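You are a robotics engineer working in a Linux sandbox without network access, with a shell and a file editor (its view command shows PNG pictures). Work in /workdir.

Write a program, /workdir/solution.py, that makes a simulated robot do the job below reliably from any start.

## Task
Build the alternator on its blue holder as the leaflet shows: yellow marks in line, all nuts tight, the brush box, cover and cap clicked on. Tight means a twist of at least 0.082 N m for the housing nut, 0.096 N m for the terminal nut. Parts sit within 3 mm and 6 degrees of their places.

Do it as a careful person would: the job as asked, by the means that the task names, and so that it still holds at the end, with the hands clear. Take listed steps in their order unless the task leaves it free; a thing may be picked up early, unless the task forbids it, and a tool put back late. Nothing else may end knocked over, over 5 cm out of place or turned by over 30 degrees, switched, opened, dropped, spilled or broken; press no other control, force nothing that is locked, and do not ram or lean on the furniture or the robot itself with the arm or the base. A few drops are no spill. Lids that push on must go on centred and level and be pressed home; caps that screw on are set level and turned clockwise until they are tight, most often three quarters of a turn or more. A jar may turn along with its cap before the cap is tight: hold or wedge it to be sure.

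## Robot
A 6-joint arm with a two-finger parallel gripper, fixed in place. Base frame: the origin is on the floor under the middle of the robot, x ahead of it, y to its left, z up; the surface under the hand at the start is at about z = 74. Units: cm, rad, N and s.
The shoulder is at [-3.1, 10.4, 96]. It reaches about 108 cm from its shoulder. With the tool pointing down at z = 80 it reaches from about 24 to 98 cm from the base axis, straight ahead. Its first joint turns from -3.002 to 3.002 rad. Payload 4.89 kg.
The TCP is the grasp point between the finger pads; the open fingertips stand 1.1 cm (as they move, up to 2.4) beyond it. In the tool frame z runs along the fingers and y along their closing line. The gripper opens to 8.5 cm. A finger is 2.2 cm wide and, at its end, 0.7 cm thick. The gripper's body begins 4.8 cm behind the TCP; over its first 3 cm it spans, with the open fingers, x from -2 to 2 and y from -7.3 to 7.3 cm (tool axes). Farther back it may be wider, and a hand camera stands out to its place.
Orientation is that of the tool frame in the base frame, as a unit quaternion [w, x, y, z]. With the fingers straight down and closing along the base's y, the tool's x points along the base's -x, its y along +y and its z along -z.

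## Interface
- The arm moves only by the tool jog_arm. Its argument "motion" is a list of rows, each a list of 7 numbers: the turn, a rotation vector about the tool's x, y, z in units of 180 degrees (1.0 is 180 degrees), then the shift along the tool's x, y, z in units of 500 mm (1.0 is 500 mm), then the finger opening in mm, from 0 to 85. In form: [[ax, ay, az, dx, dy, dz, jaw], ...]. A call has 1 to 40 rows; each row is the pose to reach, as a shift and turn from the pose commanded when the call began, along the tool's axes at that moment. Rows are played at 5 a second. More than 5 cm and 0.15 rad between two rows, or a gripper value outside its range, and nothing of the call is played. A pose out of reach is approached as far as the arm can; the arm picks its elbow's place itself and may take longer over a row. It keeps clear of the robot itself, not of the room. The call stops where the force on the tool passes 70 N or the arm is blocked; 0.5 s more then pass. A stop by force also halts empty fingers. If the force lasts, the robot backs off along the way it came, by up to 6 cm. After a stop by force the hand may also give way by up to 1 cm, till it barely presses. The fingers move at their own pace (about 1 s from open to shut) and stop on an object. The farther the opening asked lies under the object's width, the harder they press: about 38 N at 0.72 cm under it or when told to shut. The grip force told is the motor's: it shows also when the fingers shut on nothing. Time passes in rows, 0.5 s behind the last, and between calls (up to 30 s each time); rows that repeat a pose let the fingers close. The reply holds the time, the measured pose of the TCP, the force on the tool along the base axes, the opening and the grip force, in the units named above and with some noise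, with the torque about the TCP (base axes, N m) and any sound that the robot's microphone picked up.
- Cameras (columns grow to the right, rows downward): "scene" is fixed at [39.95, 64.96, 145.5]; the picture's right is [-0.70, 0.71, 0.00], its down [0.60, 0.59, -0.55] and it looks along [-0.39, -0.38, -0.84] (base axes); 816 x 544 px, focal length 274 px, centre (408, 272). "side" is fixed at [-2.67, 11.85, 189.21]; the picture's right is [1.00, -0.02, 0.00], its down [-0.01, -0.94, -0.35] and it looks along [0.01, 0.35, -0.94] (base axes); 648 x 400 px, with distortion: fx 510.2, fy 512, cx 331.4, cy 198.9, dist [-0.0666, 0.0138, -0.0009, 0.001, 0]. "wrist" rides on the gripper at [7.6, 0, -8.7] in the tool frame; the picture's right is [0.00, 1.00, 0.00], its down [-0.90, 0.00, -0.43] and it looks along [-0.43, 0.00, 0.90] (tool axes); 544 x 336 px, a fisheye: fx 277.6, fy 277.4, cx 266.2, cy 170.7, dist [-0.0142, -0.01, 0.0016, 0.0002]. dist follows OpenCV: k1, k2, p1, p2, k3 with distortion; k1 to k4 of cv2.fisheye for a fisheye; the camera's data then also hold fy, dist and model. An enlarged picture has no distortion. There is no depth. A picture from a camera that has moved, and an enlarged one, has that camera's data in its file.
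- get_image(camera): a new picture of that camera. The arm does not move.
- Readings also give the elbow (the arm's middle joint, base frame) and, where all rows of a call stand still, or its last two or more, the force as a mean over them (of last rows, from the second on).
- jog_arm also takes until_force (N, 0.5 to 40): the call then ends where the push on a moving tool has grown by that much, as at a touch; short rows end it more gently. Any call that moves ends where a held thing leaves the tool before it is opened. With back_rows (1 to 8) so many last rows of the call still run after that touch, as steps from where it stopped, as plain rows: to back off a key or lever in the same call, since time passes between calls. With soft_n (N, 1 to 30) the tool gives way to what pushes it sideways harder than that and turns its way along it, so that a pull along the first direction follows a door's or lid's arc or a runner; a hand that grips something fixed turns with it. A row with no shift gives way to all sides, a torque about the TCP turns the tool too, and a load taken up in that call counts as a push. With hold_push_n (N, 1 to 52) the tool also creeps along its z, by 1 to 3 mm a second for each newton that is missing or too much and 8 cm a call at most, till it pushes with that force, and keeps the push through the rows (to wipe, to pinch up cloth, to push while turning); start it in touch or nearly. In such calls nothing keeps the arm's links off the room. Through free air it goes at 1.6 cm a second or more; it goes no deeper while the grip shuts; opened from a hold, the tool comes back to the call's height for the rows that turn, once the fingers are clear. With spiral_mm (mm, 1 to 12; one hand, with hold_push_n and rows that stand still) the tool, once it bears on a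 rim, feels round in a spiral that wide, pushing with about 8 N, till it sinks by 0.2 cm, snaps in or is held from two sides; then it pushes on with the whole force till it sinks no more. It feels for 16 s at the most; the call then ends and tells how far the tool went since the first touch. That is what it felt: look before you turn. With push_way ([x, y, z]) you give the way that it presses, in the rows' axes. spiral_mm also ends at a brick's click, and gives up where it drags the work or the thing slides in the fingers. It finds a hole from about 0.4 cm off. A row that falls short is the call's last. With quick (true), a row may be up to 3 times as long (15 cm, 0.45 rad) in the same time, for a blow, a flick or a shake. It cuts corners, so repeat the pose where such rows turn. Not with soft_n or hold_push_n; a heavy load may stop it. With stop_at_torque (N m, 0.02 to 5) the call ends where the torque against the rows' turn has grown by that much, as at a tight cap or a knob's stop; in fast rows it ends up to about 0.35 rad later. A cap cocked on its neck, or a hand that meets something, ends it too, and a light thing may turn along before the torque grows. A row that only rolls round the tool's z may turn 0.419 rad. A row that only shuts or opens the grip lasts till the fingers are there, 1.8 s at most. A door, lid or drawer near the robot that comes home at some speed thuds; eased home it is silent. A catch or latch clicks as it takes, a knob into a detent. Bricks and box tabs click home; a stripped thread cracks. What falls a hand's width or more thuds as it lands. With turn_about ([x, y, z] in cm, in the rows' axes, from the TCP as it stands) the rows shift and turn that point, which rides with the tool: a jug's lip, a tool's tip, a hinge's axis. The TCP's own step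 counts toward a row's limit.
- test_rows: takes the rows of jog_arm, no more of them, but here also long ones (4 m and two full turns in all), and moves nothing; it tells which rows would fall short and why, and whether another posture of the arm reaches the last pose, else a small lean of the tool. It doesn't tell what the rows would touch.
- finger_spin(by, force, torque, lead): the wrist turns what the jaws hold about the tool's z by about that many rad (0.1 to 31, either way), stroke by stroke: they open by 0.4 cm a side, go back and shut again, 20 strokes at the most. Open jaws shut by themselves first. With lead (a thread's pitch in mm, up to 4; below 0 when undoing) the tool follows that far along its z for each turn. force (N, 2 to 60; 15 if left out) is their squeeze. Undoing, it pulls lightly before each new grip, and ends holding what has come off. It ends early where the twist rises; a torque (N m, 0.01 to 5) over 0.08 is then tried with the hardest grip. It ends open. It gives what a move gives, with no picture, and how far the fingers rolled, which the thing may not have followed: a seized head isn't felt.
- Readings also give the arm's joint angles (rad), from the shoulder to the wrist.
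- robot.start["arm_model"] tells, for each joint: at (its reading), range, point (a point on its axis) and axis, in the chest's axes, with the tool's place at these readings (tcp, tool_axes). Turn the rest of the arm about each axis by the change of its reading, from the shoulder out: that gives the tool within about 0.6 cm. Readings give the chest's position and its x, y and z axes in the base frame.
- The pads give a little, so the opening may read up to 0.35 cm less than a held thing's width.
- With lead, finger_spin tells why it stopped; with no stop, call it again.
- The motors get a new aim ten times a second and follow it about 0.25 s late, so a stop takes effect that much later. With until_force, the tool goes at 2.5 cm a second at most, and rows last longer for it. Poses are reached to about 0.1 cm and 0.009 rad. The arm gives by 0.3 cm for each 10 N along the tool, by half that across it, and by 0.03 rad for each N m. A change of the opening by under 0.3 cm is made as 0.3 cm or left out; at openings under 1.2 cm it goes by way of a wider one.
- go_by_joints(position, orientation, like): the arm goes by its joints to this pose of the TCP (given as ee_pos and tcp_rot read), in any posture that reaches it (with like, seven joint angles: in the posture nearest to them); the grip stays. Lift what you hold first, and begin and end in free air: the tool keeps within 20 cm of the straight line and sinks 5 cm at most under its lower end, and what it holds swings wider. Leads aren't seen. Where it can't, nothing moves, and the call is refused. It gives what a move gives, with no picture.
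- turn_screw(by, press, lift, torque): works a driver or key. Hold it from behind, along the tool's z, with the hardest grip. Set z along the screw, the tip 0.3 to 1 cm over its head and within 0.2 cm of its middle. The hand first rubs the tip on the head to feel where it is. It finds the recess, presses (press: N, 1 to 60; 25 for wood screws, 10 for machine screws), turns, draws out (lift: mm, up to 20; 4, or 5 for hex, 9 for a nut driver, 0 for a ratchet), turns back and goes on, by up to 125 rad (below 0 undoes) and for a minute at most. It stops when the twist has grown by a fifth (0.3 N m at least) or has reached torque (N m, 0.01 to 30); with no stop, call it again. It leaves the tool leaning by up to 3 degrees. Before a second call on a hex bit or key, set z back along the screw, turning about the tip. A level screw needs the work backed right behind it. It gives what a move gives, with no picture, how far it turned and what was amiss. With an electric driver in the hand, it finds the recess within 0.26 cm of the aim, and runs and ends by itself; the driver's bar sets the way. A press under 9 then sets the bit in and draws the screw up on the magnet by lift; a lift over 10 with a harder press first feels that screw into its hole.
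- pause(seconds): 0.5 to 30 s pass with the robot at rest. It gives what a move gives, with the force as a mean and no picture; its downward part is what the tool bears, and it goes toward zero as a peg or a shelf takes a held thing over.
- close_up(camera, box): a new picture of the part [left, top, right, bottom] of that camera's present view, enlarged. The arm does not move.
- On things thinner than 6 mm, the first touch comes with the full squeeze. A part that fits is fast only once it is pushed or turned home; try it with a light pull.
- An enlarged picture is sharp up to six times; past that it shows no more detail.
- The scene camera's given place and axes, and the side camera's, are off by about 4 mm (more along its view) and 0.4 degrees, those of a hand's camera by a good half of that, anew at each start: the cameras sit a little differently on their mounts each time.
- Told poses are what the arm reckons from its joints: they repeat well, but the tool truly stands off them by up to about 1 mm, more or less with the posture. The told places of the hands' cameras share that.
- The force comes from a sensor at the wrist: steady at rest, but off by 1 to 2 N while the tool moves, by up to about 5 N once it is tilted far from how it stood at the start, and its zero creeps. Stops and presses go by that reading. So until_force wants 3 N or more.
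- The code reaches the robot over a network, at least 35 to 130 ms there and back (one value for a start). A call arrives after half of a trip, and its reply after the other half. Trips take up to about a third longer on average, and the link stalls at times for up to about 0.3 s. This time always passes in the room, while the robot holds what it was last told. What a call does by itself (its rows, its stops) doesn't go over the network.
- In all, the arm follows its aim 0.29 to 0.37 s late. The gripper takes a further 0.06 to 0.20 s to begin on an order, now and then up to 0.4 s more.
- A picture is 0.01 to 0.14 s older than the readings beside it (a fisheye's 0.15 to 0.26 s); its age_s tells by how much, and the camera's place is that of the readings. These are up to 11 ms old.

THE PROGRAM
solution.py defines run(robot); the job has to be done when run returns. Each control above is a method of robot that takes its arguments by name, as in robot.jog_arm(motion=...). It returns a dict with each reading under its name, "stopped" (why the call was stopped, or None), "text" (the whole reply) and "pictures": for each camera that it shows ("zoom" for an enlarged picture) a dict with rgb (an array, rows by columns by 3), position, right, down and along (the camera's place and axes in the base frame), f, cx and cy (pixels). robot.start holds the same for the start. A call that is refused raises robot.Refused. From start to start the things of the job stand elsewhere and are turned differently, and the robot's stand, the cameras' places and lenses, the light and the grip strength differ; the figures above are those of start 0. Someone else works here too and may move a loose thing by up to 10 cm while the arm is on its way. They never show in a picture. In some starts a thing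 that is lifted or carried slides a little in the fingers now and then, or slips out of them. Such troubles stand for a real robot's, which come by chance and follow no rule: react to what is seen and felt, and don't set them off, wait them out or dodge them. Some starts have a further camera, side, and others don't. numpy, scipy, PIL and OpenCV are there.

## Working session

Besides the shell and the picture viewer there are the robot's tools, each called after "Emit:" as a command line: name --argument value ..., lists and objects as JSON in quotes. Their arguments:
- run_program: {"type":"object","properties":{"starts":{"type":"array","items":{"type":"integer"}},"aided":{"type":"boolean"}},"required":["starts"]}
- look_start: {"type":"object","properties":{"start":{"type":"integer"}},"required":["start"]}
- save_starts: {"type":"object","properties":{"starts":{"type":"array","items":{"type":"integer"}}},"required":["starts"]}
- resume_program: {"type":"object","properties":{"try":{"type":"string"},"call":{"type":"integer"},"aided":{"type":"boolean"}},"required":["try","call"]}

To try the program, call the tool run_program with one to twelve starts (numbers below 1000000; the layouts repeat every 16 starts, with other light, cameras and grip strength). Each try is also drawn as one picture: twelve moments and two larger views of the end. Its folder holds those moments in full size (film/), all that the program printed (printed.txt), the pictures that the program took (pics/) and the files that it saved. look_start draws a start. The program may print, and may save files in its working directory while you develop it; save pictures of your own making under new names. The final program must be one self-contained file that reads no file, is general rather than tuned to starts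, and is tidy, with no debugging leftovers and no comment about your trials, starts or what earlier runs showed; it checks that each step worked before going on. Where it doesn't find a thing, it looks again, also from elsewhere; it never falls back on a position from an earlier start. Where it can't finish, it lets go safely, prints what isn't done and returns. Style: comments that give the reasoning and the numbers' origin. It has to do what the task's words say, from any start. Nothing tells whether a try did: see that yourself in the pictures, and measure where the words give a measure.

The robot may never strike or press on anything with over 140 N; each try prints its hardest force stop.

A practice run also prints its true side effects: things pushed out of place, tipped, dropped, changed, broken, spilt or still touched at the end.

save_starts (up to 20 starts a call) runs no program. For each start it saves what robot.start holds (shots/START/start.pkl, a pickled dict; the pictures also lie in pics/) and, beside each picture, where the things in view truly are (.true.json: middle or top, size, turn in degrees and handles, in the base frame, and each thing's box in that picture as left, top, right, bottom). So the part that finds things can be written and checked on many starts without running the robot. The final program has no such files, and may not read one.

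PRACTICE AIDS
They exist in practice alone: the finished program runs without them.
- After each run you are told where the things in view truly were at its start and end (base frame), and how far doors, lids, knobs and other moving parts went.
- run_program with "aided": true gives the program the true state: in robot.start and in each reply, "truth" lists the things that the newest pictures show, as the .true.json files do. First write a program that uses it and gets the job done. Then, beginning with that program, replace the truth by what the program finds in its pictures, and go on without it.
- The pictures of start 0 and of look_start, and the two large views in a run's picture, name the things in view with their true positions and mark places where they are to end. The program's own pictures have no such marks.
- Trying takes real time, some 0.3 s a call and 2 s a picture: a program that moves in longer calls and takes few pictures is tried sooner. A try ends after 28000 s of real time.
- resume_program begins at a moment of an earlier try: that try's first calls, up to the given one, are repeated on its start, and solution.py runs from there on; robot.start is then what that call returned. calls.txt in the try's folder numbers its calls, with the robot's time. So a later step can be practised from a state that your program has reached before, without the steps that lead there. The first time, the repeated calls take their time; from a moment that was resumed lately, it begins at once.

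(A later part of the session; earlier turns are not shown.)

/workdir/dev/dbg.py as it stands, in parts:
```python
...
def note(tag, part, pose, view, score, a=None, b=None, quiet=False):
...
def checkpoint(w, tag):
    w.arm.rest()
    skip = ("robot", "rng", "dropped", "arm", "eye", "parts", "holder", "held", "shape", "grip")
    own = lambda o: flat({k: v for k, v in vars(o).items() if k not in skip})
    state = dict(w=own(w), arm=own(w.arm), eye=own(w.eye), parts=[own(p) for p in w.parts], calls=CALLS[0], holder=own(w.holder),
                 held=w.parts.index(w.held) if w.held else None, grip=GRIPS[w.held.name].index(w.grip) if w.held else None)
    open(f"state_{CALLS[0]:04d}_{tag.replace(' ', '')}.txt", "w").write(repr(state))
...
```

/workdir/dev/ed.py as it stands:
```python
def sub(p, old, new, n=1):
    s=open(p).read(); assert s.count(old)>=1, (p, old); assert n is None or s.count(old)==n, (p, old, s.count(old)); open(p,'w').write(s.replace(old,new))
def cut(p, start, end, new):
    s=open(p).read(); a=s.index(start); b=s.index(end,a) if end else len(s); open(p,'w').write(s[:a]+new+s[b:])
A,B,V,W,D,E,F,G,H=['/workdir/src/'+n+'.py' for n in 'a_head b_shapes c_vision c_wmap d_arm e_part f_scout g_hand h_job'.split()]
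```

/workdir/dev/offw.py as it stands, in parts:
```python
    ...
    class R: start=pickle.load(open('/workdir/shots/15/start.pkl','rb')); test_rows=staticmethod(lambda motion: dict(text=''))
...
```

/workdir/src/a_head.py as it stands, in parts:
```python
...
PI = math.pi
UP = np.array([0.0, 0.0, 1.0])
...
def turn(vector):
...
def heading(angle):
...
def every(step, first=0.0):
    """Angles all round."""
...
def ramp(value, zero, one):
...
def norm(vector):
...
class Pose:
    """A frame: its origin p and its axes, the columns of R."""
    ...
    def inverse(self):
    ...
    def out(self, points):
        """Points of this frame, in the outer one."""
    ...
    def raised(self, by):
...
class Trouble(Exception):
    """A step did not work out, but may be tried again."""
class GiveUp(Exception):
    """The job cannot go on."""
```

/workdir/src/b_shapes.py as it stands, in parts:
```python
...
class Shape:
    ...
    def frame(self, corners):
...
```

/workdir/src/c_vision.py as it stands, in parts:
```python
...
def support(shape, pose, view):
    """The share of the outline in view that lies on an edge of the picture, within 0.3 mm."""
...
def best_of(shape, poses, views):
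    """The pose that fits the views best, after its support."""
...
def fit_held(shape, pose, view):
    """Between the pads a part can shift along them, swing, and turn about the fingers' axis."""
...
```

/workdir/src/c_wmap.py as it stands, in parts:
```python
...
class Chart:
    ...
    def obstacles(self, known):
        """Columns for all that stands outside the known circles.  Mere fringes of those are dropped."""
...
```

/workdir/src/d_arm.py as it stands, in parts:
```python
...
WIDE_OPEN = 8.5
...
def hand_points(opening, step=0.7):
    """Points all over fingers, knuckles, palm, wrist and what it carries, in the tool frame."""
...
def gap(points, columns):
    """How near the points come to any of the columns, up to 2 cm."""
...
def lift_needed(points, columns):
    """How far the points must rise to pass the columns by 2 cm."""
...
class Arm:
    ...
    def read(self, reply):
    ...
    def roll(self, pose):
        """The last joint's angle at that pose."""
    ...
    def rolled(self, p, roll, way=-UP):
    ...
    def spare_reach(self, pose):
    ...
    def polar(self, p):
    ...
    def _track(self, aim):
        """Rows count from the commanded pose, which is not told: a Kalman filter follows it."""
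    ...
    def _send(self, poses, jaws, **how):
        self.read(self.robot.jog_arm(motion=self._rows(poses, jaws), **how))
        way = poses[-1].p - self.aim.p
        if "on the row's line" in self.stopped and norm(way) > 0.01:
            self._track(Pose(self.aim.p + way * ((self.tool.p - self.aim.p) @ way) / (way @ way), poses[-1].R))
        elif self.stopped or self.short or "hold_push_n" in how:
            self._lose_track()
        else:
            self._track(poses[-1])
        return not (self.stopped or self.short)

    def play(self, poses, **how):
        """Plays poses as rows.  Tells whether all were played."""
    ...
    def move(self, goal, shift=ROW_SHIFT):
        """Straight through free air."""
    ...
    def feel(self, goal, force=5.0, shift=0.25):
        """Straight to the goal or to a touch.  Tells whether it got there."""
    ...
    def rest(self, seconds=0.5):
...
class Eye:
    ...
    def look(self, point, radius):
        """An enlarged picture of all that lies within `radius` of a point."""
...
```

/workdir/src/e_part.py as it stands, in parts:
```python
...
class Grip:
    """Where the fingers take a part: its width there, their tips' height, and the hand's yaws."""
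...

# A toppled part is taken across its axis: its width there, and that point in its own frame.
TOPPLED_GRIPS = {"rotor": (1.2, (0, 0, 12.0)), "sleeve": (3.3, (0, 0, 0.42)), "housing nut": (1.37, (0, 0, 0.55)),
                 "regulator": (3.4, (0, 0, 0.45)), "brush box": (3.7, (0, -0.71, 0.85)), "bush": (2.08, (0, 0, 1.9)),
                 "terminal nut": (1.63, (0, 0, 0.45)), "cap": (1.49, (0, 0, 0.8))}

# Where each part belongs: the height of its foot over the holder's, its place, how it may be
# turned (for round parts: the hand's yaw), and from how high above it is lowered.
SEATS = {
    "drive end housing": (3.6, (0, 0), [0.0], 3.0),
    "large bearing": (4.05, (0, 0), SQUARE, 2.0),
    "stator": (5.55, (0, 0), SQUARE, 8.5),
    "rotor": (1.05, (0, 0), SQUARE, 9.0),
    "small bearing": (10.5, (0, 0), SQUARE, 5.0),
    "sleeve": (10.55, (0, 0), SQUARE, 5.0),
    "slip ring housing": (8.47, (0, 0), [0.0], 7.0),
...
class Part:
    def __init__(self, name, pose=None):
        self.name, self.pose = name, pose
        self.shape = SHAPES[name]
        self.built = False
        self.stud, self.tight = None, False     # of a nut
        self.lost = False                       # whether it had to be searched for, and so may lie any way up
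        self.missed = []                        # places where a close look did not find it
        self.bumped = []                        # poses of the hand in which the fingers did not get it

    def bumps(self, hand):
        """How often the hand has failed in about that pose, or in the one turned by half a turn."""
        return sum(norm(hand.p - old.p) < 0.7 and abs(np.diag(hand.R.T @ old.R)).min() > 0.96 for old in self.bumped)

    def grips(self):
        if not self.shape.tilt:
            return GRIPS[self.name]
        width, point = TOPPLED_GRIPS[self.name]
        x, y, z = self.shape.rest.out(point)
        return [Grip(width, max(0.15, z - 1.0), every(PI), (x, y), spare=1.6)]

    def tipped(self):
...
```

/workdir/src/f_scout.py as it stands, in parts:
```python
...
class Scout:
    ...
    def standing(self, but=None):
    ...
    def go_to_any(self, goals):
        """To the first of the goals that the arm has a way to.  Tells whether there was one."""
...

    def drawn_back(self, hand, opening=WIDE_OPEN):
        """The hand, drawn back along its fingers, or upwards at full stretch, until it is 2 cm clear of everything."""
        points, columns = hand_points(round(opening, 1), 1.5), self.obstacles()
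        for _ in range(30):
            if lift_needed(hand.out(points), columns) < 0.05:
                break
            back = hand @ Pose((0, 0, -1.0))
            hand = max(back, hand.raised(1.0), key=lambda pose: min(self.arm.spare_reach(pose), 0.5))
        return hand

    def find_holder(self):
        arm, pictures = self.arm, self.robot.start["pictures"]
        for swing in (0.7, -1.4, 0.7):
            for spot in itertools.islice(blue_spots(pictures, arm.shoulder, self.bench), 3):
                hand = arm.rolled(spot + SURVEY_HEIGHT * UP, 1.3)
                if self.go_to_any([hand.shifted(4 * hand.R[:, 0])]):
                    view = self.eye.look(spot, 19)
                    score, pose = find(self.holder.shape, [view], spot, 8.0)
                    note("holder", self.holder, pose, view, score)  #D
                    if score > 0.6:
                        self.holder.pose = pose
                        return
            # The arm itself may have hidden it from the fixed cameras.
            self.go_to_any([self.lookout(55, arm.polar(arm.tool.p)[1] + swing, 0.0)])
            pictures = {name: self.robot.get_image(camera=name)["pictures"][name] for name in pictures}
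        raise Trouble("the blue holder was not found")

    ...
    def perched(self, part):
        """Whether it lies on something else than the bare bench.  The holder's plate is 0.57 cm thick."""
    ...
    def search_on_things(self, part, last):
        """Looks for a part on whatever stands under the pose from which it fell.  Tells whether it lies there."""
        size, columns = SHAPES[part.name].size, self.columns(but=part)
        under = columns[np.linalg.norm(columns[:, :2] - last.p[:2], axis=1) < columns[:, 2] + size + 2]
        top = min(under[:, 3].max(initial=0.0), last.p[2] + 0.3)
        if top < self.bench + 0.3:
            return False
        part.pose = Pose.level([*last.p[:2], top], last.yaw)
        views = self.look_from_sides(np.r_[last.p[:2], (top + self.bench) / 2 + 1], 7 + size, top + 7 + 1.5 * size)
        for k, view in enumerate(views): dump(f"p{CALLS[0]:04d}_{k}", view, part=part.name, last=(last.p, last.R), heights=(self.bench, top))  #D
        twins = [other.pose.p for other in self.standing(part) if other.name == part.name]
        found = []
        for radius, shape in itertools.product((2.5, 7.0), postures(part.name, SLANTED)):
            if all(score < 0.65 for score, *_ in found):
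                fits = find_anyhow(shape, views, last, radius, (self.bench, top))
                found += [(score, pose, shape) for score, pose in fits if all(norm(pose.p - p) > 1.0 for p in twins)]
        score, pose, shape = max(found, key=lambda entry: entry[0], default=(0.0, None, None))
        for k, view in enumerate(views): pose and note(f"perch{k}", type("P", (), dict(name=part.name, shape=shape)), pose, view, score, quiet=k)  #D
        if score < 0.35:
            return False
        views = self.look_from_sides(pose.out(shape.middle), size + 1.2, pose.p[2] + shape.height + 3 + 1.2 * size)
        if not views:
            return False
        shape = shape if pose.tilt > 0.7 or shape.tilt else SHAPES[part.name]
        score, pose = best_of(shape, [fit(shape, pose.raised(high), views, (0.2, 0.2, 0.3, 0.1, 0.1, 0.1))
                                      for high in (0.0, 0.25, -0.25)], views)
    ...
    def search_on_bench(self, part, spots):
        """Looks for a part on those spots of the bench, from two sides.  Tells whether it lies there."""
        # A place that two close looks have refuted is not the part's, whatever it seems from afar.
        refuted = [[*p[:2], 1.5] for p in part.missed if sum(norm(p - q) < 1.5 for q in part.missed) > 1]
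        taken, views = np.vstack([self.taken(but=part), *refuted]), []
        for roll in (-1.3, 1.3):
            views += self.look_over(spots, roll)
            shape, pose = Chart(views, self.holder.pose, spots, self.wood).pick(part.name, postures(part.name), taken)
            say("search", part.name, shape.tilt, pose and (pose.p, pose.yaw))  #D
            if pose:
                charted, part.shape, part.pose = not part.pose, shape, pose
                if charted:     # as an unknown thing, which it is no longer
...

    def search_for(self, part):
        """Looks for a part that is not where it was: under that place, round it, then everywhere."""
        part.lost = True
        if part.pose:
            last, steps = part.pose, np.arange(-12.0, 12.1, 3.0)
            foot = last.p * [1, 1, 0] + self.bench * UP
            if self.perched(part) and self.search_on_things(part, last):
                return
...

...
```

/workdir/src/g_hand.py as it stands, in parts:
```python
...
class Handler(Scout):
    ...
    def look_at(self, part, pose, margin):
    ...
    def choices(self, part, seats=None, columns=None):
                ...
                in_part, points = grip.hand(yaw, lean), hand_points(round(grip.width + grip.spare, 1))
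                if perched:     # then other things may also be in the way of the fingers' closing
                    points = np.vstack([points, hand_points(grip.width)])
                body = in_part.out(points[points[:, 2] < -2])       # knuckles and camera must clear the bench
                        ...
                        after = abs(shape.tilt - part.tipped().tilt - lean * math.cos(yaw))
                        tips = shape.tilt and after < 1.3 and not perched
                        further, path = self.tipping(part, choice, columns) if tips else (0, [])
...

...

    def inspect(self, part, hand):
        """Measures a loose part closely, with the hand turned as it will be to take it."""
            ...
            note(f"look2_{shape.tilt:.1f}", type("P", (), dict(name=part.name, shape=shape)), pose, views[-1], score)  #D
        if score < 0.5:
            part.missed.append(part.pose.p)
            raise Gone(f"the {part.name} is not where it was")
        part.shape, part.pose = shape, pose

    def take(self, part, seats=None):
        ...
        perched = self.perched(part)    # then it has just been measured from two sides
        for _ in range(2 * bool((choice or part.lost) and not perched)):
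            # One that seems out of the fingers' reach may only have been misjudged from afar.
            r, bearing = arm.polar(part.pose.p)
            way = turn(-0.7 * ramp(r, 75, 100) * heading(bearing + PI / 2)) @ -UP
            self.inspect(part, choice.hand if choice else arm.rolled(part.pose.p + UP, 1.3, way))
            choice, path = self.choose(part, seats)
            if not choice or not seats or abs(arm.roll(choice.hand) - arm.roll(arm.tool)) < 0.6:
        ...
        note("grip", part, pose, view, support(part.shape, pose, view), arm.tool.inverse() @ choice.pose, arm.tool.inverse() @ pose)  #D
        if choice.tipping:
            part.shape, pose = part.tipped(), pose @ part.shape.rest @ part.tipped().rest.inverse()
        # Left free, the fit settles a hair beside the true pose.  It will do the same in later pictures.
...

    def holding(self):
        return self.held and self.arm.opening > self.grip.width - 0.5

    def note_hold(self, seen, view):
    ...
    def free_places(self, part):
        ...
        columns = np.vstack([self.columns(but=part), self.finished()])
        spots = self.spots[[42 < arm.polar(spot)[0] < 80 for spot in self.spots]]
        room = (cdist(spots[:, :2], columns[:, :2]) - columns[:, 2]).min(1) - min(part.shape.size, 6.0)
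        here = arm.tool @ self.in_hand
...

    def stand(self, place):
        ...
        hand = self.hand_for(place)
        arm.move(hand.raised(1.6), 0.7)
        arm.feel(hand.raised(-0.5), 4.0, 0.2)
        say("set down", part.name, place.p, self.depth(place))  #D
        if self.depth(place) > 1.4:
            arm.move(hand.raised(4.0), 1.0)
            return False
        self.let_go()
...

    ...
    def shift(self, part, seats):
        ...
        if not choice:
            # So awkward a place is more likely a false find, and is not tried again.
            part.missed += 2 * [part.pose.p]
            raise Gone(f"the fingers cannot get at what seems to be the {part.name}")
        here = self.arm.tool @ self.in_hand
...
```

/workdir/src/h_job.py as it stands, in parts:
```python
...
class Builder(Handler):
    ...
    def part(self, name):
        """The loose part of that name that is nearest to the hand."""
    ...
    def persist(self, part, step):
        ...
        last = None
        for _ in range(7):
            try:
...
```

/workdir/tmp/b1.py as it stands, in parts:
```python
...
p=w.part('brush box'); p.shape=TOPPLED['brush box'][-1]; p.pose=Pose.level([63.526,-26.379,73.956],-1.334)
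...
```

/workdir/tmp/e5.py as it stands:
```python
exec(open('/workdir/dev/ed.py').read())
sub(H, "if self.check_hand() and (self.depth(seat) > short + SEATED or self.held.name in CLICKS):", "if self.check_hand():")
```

```bash
cd /workdir; cat > tmp/e.py <<'E'
exec(open('/workdir/dev/ed.py').read())
cut(F, "    def drawn_back(", "    def find_holder(", '''    def drawn_back(self, hand, opening=WIDE_OPEN):
        """The hand, drawn back along its fingers while there is room and then raised, until it is 2 cm clear."""
        points, columns = hand_points(round(opening, 1), 1.5), self.obstacles()
        for _ in range(30):
            back = hand @ Pose((0, 0, -1.0))
            if (lift_needed(hand.out(points), columns) < 0.05 or self.arm.spare_reach(back) < 0.5
                    or gap(back.out(points), columns) < min(1.5, gap(hand.out(points), columns)) - 0.1):
                break
            hand = back
        return hand.raised(lift_needed(hand.out(points), columns))

''')
sub(D, '''        way = poses[-1].p - self.aim.p
''', '''        way = poses[-1].p - self.aim.p
''')
sub(D, '''            self._track(poses[-1])
        return not''', '''            self._track(poses[-1])
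        if "left the tool" in self.stopped:
            raise Trouble("the part slipped out of the fingers")
        return not''')
sub(F, "last.p[2] + 0.3)\n", "max(last.p[2] + 0.3, self.bench + 1.5))\n")
sub(F, '''        twins = [other.pose.p for other in self.standing(part) if other.name == part.name]
''', '''        others = [other.pose.p for other in self.standing(part) if other.name == part.name] + part.refuted()
''')
sub(F, '''                found += [(score, pose, shape) for score, pose in fits if all(norm(pose.p - p) > 1.0 for p in twins)]
''', '''                found += [(score, pose, shape) for score, pose in fits
                          if pose.p[2] > self.bench - 0.35 and all(norm(pose.p - p) > 1.0 for p in others)]
''')
sub(F, '''        # A place that two close looks have refuted is not the part's, whatever it seems from afar.
        refuted = [[*p[:2], 1.5] for p in part.missed if sum(norm(p - q) < 1.5 for q in part.missed) > 1]
        taken, views = np.vstack([self.taken(but=part), *refuted]), []
''', '''        taken, views = np.vstack([self.taken(but=part)] + [[*p[:2], 1.5] for p in part.refuted()]), []
''')
sub(F, '''        part.lost = True
        if part.pose:
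''', '''        # One that a search has shown before, but a close look has not found level, may lean on something.
        leaning, part.lost = part.lost, True
        if part.pose:
''')
sub(F, "if self.perched(part) and self.search_on_things", "if (leaning or self.perched(part)) and self.search_on_things")
sub(E, '''        self.missed = []                        # places where a close look did not find it
''', '''        self.missed = []                        # places where a close look did not find it, or no grip would do
''')
sub(E, '''    def bumps(self, hand):''', '''    def refuted(self):
        """A place that has failed twice is not the part's, whatever it seems."""
        return [p for p in self.missed if sum(norm(p - q) < 1.5 for q in self.missed) > 1]

    def bumps(self, hand):''')
sub(G, '''            # So awkward a place is more likely a false find, and is not tried again.
            part.missed += 2 * [part.pose.p]
''', '''            part.missed.append(part.pose.p)
''')
cut(E, "# A toppled part is taken across", "# Where each part belongs", '''# A toppled part is taken across its axis: its width there, and that point in its own frame.
# It can be stood up by the first grip only.
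TOPPLED_GRIPS = {
    "rotor": [(1.2, (0, 0, 12.0)), (7.4, (0, 0, 6.7))],
    "sleeve": [(3.3, (0, 0, 0.42))],
    "housing nut": [(1.37, (0, 0, 0.55))],
    "regulator": [(3.4, (0, 0, 0.45))],
    "brush box": [(3.7, (0, -0.71, 0.85))],
    "bush": [(2.08, (0, 0, 1.9))],
    "terminal nut": [(1.63, (0, 0, 0.45))],
    "cap": [(1.49, (0, 0, 0.8))],
}

''')
sub(E, '''        width, point = TOPPLED_GRIPS[self.name]
        x, y, z = self.shape.rest.out(point)
        return [Grip(width, max(0.15, z - 1.0), every(PI), (x, y), spare=1.6)]
''', '''        places = [(width, self.shape.rest.out(point)) for width, point in TOPPLED_GRIPS[self.name]]
        return [Grip(width, max(0.15, z - 1.0), every(PI), (x, y), spare=min(1.6, WIDE_OPEN - width))
                for width, (x, y, z) in places]
''')
sub(G, "tips = shape.tilt and after < 1.3 and not perched", "tips = shape.tilt and grip is grips[0] and after < 1.3 and not perched")
cut(G, "    def inspect(self, part, hand):", "        arm.rest()\n        views = [self.look_at(part, part.pose, 1.5)]", '''    def inspect(self, part, hand=None):
        """Measures a loose part closely, if possible with the hand turned as it will be to take it."""
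        arm, shape, foot = self.arm, part.shape, part.pose.p * [1, 1, 0] + self.bench * UP
        arm.jaw = WIDE_OPEN
        # Seen from nearly straight above, an error in height does not shift the part.
        distance = 3.5 + 1.2 * shape.size + shape.height - shape.middle[2]
        hands = [hand, arm.rolled(hand.p, math.copysign(2.7, arm.roll(hand)), hand.R[:, 2])] if hand else []
        r, bearing = arm.polar(foot)
        outwards = turn(-0.7 * ramp(r, 75, 100) * heading(bearing + PI / 2)) @ -UP
        middle = part.pose.out(shape.middle)
        goals = [self.drawn_back(Pose(middle, hand.R) @ Pose((-aside, 0, -distance)))
                 for hand in hands + [arm.rolled(middle, roll, outwards) for roll in (1.3, -1.3)]
                 for aside in (6.5 - 0.5 * shape.size, 1.0, -2.0)]
        if not self.go_to_any(sorted(goals, key=lambda goal: norm(goal.p - middle) > distance + 14)):
            raise GiveUp(f"the arm cannot get to the {part.name}")
''')
sub(G, '''        if score < 0.5:
            part.missed''', '''        if score < (0.42 if part.name == "rotor" else 0.5):
            part.missed''')
sub(G, '''        for _ in range(2 * bool((choice or part.lost) and not perched)):
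            # One that seems out of the fingers' reach may only have been misjudged from afar.
            r, bearing = arm.polar(part.pose.p)
            way = turn(-0.7 * ramp(r, 75, 100) * heading(bearing + PI / 2)) @ -UP
            self.inspect(part, choice.hand if choice else arm.rolled(part.pose.p + UP, 1.3, way))
''', '''        # One that was lost, and seems out of the fingers' reach, may only have been misjudged from afar.
        for _ in range(2 * bool((choice or part.lost) and not perched)):
            self.inspect(part, choice and choice.hand)
''')
sub(G, '''        if choice.tipping:
            part.shape, pose =''', '''        hangs = part.name == "rotor" and part.shape.tilt and grip.width < 2 and not choice.tipping
        if choice.tipping or hangs:
            part.shape, pose =''')
sub(G, '''        if perched:
            # It may be cocked''', '''        if hangs:
            self.let_hang()
        elif perched:
            # It may be cocked''')
sub(G, '''    def holding(self):''', '''    def let_hang(self):
        """Lifted by its end, the heavy rotor swings down between the pads.  Measures how it then hangs."""
        arm, shape = self.arm, self.held.shape
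        pivot = Pose(self.in_hand.out(TOPPLED_GRIPS["rotor"][0][1]))
        arm.move(arm.aim.raised(shape.height), 0.6)
        arm.rest()
        view = self.eye.look(arm.tool.p - 4 * UP, 10.0)
        swings = [arm.tool @ pivot @ Pose(R=turn([0, a, 0])) @ pivot.inverse() @ self.in_hand
                  for a in np.arange(-2.2, 2.2, 0.06)]
        _, pose = best_of(shape, [fit_held(shape, pose, view) for pose in swings], [view])
        note("hang", self.held, pose, view, support(shape, pose, view))  #D
        self.bias = Pose()
        self.note_hold(pose, view)

    def holding(self):''')
sub(G, '''        arm.move(hand.raised(1.6), 0.7)
        arm.feel(hand.raised(-0.5), 4.0, 0.2)
''', '''        if arm.feel(hand.raised(1.6), 6.0, 0.5):
            arm.feel(hand.raised(-0.5), 4.0, 0.2)
''')
sub(G, "            arm.move(hand.raised(4.0), 1.0)\n", "            arm.move(arm.aim.raised(3.0), 1.0)\n")
sub(G, '''        spots = self.spots[[42 < arm.polar(spot)[0] < 80 for spot in self.spots]]
''', '''        # The place from which it was taken has not served.
        spots = self.spots[[42 < arm.polar(spot)[0] < 80 and norm(spot - part.pose.p) > 5 for spot in self.spots]]
''')
sub(H, "for _ in range(7):", "for _ in range(9):")
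E
python3 tmp/e.py; python3 dev/final.py; python3 tmp/b1.py 2>&1 | cut -c1-150 | head -40
```

```text
2348 lines
used once: ['__matmul__']
undefined: set()
0.95 [ 63.179 -27.968  76.338] [ 63.37  -28.759  94.814] [-0.191  0.791 -0.582] [10.2, 10.2, 6.7, 35.7]
(0, 200, 0) [35.2, 34.4, 33.6, 32.8, 32.0, 31.2, 30.3, 29.5, 28.6, 27.7, 26.8, 25.9, 25.0, 24.0, 23.1, 22.2, 21.3, 20.3, 19.4, 18.5, 17.6, 16.7, 15.8,
(45, 200, 0) [35.2, 34.4, 33.6, 32.8, 32.0, 31.2, 30.3, 29.5, 28.6, 27.7, 26.8, 25.9, 25.0, 24.0, 23.1, 22.2, 21.3, 20.3, 19.4, 18.5, 17.6, 16.7, 15.8
(50, 68, 0) [35.2, 34.4, 33.6, 32.8, 32.0, 31.2, 30.3, 29.5, 28.6, 27.7, 26.8, 25.9, 25.0, 24.0, 23.1, 22.2, 21.3, 20.3, 19.4, 18.5, 17.6, 16.7, 15.8,
(50, 68, 0.3) [35.2, 34.4, 33.6, 32.8, 32.0, 31.2, 30.3, 29.5, 28.6, 27.7, 26.8, 25.9, 25.0, 24.0, 23.1, 22.2, 21.3, 20.3, 19.4, 18.5, 17.6, 16.7, 15.
0.95
```

```bash
cd /workdir && ls && wc -l src/*.py && ls runs | tail -20
```

```text
__pycache__
dev
old
pics
runs
shots
solution.py
src
start0
tmp
    96 src/a_head.py
   359 src/b_shapes.py
   263 src/c_vision.py
   228 src/c_wmap.py
   317 src/d_arm.py
   137 src/e_part.py
   271 src/f_scout.py
   301 src/g_hand.py
   409 src/h_job.py
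  2381 total
041_start122
041_start123
041_start124
041_start125
041_start126
041_start127
042_start127
043_start127
044_start60
044_start61
044_start62
044_start63
045_start64
045_start65
045_start66
045_start67
045_start68
045_start69
045_start70
045_start71
```

```bash
cd /workdir && cat dev/r7.py; echo ------; cat dev/r8.py; echo ------; cat dev/r9.py; echo -----; cat dev/b.sh; echo ----; cat dev/r0.py
```

```text
import random
TRUE = {"stator": "wound stator", "rotor": "small rotor", "sleeve": "bearing sleeve", "rectifier": "small rectifier", "regulator": "blue regulator", "bush": "terminal bush", "cover": "end cover", "cap": "terminal cap"}
class Dropper(Builder):
    def bring(self, part, seats):
        if self.todo.get(part.name):
            off = self.todo[part.name].pop()
            arm, above = self.arm, SEATS[part.name][3]
            arm.snapped = False
            self.fetch(part, seats)
            seat = max(seats, key=lambda s: (arm.reaches(self.hand_for(s)), -abs(arm.roll(self.hand_for(s)) - arm.roll(arm.tool))))
            way = part.pose.p - seat.p; way = way * [1, 1, 0] / norm(way[:2])
            goal = self.hand_for(seat).raised(above + 1.0).shifted(off * way)
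            if off: goal = goal.raised(lift_needed((goal @ self.in_hand).out(part.shape.underside()), self.columns()))
            self.go(goal); say("DROP", part.name, "off", off, "height", self.depth(seat))
            arm.fingers(self.grip.width + 0.5); arm.rest(); arm.fingers(self.grip.width - HARD_GRIP)
            r = self.robot.get_image(camera="wrist"); t = r.get("truth") or []; t = t["things"] if isinstance(t, dict) else t
            say("TRUE", [(self.holder.pose.into(x["centre"]).round(1).tolist(), x.get("tilt")) for x in t if x["name"] == TRUE.get(part.name, part.name)])
            checkpoint(self, "drop" + part.name)
            raise Trouble("dropped on purpose")
        return super().bring(part, seats)
    def assemble(self, names):
        for name in names:
            try:
                super().assemble([name])
            except GiveUp as reason:
                say("FAILED", name, reason)
                if name == "slip ring housing": raise
                self.leave()
                for part in self.parts:
                    if part.name == name and not part.built: part.built = True
    def fasten(self, name, studs):
        for stud in studs[:2]:
            nut = self.part(name)
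            if name == "housing nut": self.todo[name] = [self.rng.choice(OFFS)]
            self.persist(nut, functools.partial(self.start_nut, nut, stud))
            if name == "housing nut": self.leave_nut(nut)
            else: self.persist(nut, functools.partial(self.run_down, nut))
OFFS = (0, 1.0, 2.0, 3.5, 5.0, 7.0)
def run(robot):
    robot = Spy(robot)
    w = Dropper(robot); w.rng = random.Random(int(robot.start["pictures"]["wrist"]["rgb"].sum()))
    w.todo = {name: [w.rng.choice(OFFS)] for name in list(SEATS)[FIRST:]}
    try:
        w.build()
    except (Trouble, GiveUp, robot.Refused) as reason:
        print(f"Stopped, as {reason}.")
    w.leave()
------
import random
TRUE = {"stator": "wound stator", "rotor": "small rotor", "sleeve": "bearing sleeve", "rectifier": "small rectifier", "regulator": "blue regulator", "bush": "terminal bush", "cover": "end cover", "cap": "terminal cap"}
def tell(w, part):
    r = w.robot.get_image(camera="wrist"); t = r.get("truth") or []; t = t["things"] if isinstance(t, dict) else t
    say("TRUE", [{k: v for k, v in x.items() if k in ("centre", "tilt", "yaw", "turn", "foot_top_z")} for x in t if x["name"] == TRUE.get(part.name, part.name)])
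def flip(w, part, then):
    arm, now = w.arm, part.shape
    width, point = TOPPLED_GRIPS[part.name]
    cols, pts, options = w.columns(but=part), hand_points(round(width + 1.6, 1), 1.5), []
    for pose in part.alike():
        own = pose @ now.rest
        axis = own.R @ then.rest.R.T @ [0, 1, 0]
        c = own.out(point)
        F = Pose.level([*c[:2], w.bench], math.atan2(axis[1], axis[0]) - PI / 2)
        for yaw, lean in ((0, -0.78), (PI, 0.78)):
            grip = Grip(width, max(0.15, c[2] - w.bench - 1.0), spare=1.6)
            hand = F @ grip.hand(yaw, lean)
            path = [Pose(c + 3 * UP, turn(a * axis)) @ Pose(-c) @ hand for a in np.linspace(0, PI / 2, 18)]
            room = min(w.room(h, pts, cols) for h in [hand, path[8], path[-1].raised(-1.5)])
            options.append((room, hand, path, grip, F))
    for room, hand, path, grip, F in sorted(options, key=lambda o: -o[0])[:5]:
        if room < 0.2: break
        arm.jaw = width + 1.6
        stage = w.drawn_back(hand.raised(1.5), arm.jaw)
        p = w.plan(stage, then=[hand] + path)
        if not p: continue
        arm.follow(p); arm.feel(hand.raised(1.5), 6.0, 0.5); arm.feel(hand, 6.0, 0.45); arm.fingers(width - HARD_GRIP)
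        arm.move(path[0], 1.0); arm.follow(path); arm.feel(arm.aim.raised(-5), 4.0, 0.25); arm.fingers(width + 1.6)
        part.shape, part.pose, part.lost = then, F, True
        w.withdraw(); say("FLIPPED", part.name, then.tilt); tell(w, part)
        w.inspect(part, arm.rolled(F.p + UP, 0.5))
        say("SEEN", part.name, part.shape.tilt)
        return True
    return False
def run(robot):
    robot = Spy(robot)
    w = Builder(robot)
    w.survey(); w.stack, w.holder.built = w.holder.pose, True
    for name in ("sleeve", "regulator", "brush box", "bush", "cap"):
        part = w.part(name); last = TOPPLED[name][-1]
        try:
            for k in range(2):
                w.persist(part, functools.partial(w.shift, part, None)) if k or not 42 < w.arm.polar(part.pose.p)[0] < 75 else None
                w.inspect(part, w.arm.rolled(part.pose.p + UP, 0.5))
                if flip(w, part, last.halfway): break
            if part.shape.tilt and part.shape.tilt < 2:
                flip(w, part, Toppled(part.shape.upright, PI, part.shape.spin))
            say("RECOVER", name, part.shape.tilt); part.shape = SHAPES[name]
            w.search_for(part)
            w.persist(part, functools.partial(w.fetch, part, w.seats(name)))
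            say("FETCHED", name); tell(w, part)
            w.set_down()
        except (Trouble, GiveUp, robot.Refused) as reason:
            say("FAILED", name, reason); w.leave()
    w.leave()
------
import random
TRUE = {"stator": "wound stator", "rotor": "small rotor", "sleeve": "bearing sleeve", "rectifier": "small rectifier", "regulator": "blue regulator", "bush": "terminal bush", "cover": "end cover", "cap": "terminal cap"}
class Dropper(Builder):
    armed = False
    def go(self, goal):
        if self.armed and self.held:
            self.armed = False
            arm, part, path = self.arm, self.held, self.plan(goal)
            k = min(self.rng.randint(2, 9), len(path) - 3)
            arm._send(path[:k + 3], [arm.jaw] * k + [self.grip.width + 0.6] * 3)
            say("DROP", part.name, "row", k, "of", len(path), "at", self.holder.pose.into((arm.tool @ self.in_hand).p))
            arm.fingers(self.grip.width - HARD_GRIP); arm.rest()
            r = self.robot.get_image(camera="scene"); t = r.get("truth") or []; t = t["things"] if isinstance(t, dict) else t
            say("TRUE", [(self.holder.pose.into(x["centre"]).round(1).tolist(), x.get("tilt")) for x in t if x["name"] == TRUE.get(part.name, part.name)])
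            raise Trouble("dropped on purpose")
        super().go(goal)
    def fetch(self, part, seats):
        super().fetch(part, seats)
        if part not in self.dropped:
            self.dropped.append(part); self.armed = True
    def assemble(self, names):
        for name in names:
            try:
                super().assemble([name])
            except GiveUp as reason:
                say("FAILED", name, reason)
                if name in list(SEATS)[:7]: raise
                self.leave()
                for part in self.parts:
                    if part.name == name and not part.built: part.built = True
    def fasten(self, name, studs):
        for stud in studs[:2]:
            nut = self.part(name)
            self.persist(nut, functools.partial(self.start_nut, nut, stud))
            if name == "housing nut": self.leave_nut(nut)
            else: self.persist(nut, functools.partial(self.run_down, nut))
def run(robot):
    robot = Spy(robot)
    w = Dropper(robot); w.rng = random.Random(int(robot.start["pictures"]["wrist"]["rgb"].sum())); w.dropped = []
    try:
        w.build()
    except (Trouble, GiveUp, robot.Refused) as reason:
        print(f"Stopped, as {reason}.")
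    w.leave()
-----
#!/bin/bash
# dev/b.sh tail.py [state file]
cd /workdir; S=tmp/state.py; if [ -n "$2" ]; then (echo -n "STATE = "; cat $2; echo) > $S; else echo "STATE = None" > $S; fi
dev/mk.sh src/[a-y]_*.py dev/dbg.py $S $1; python3 -m py_compile solution.py 2>&1 | cut -c1-200
----
```

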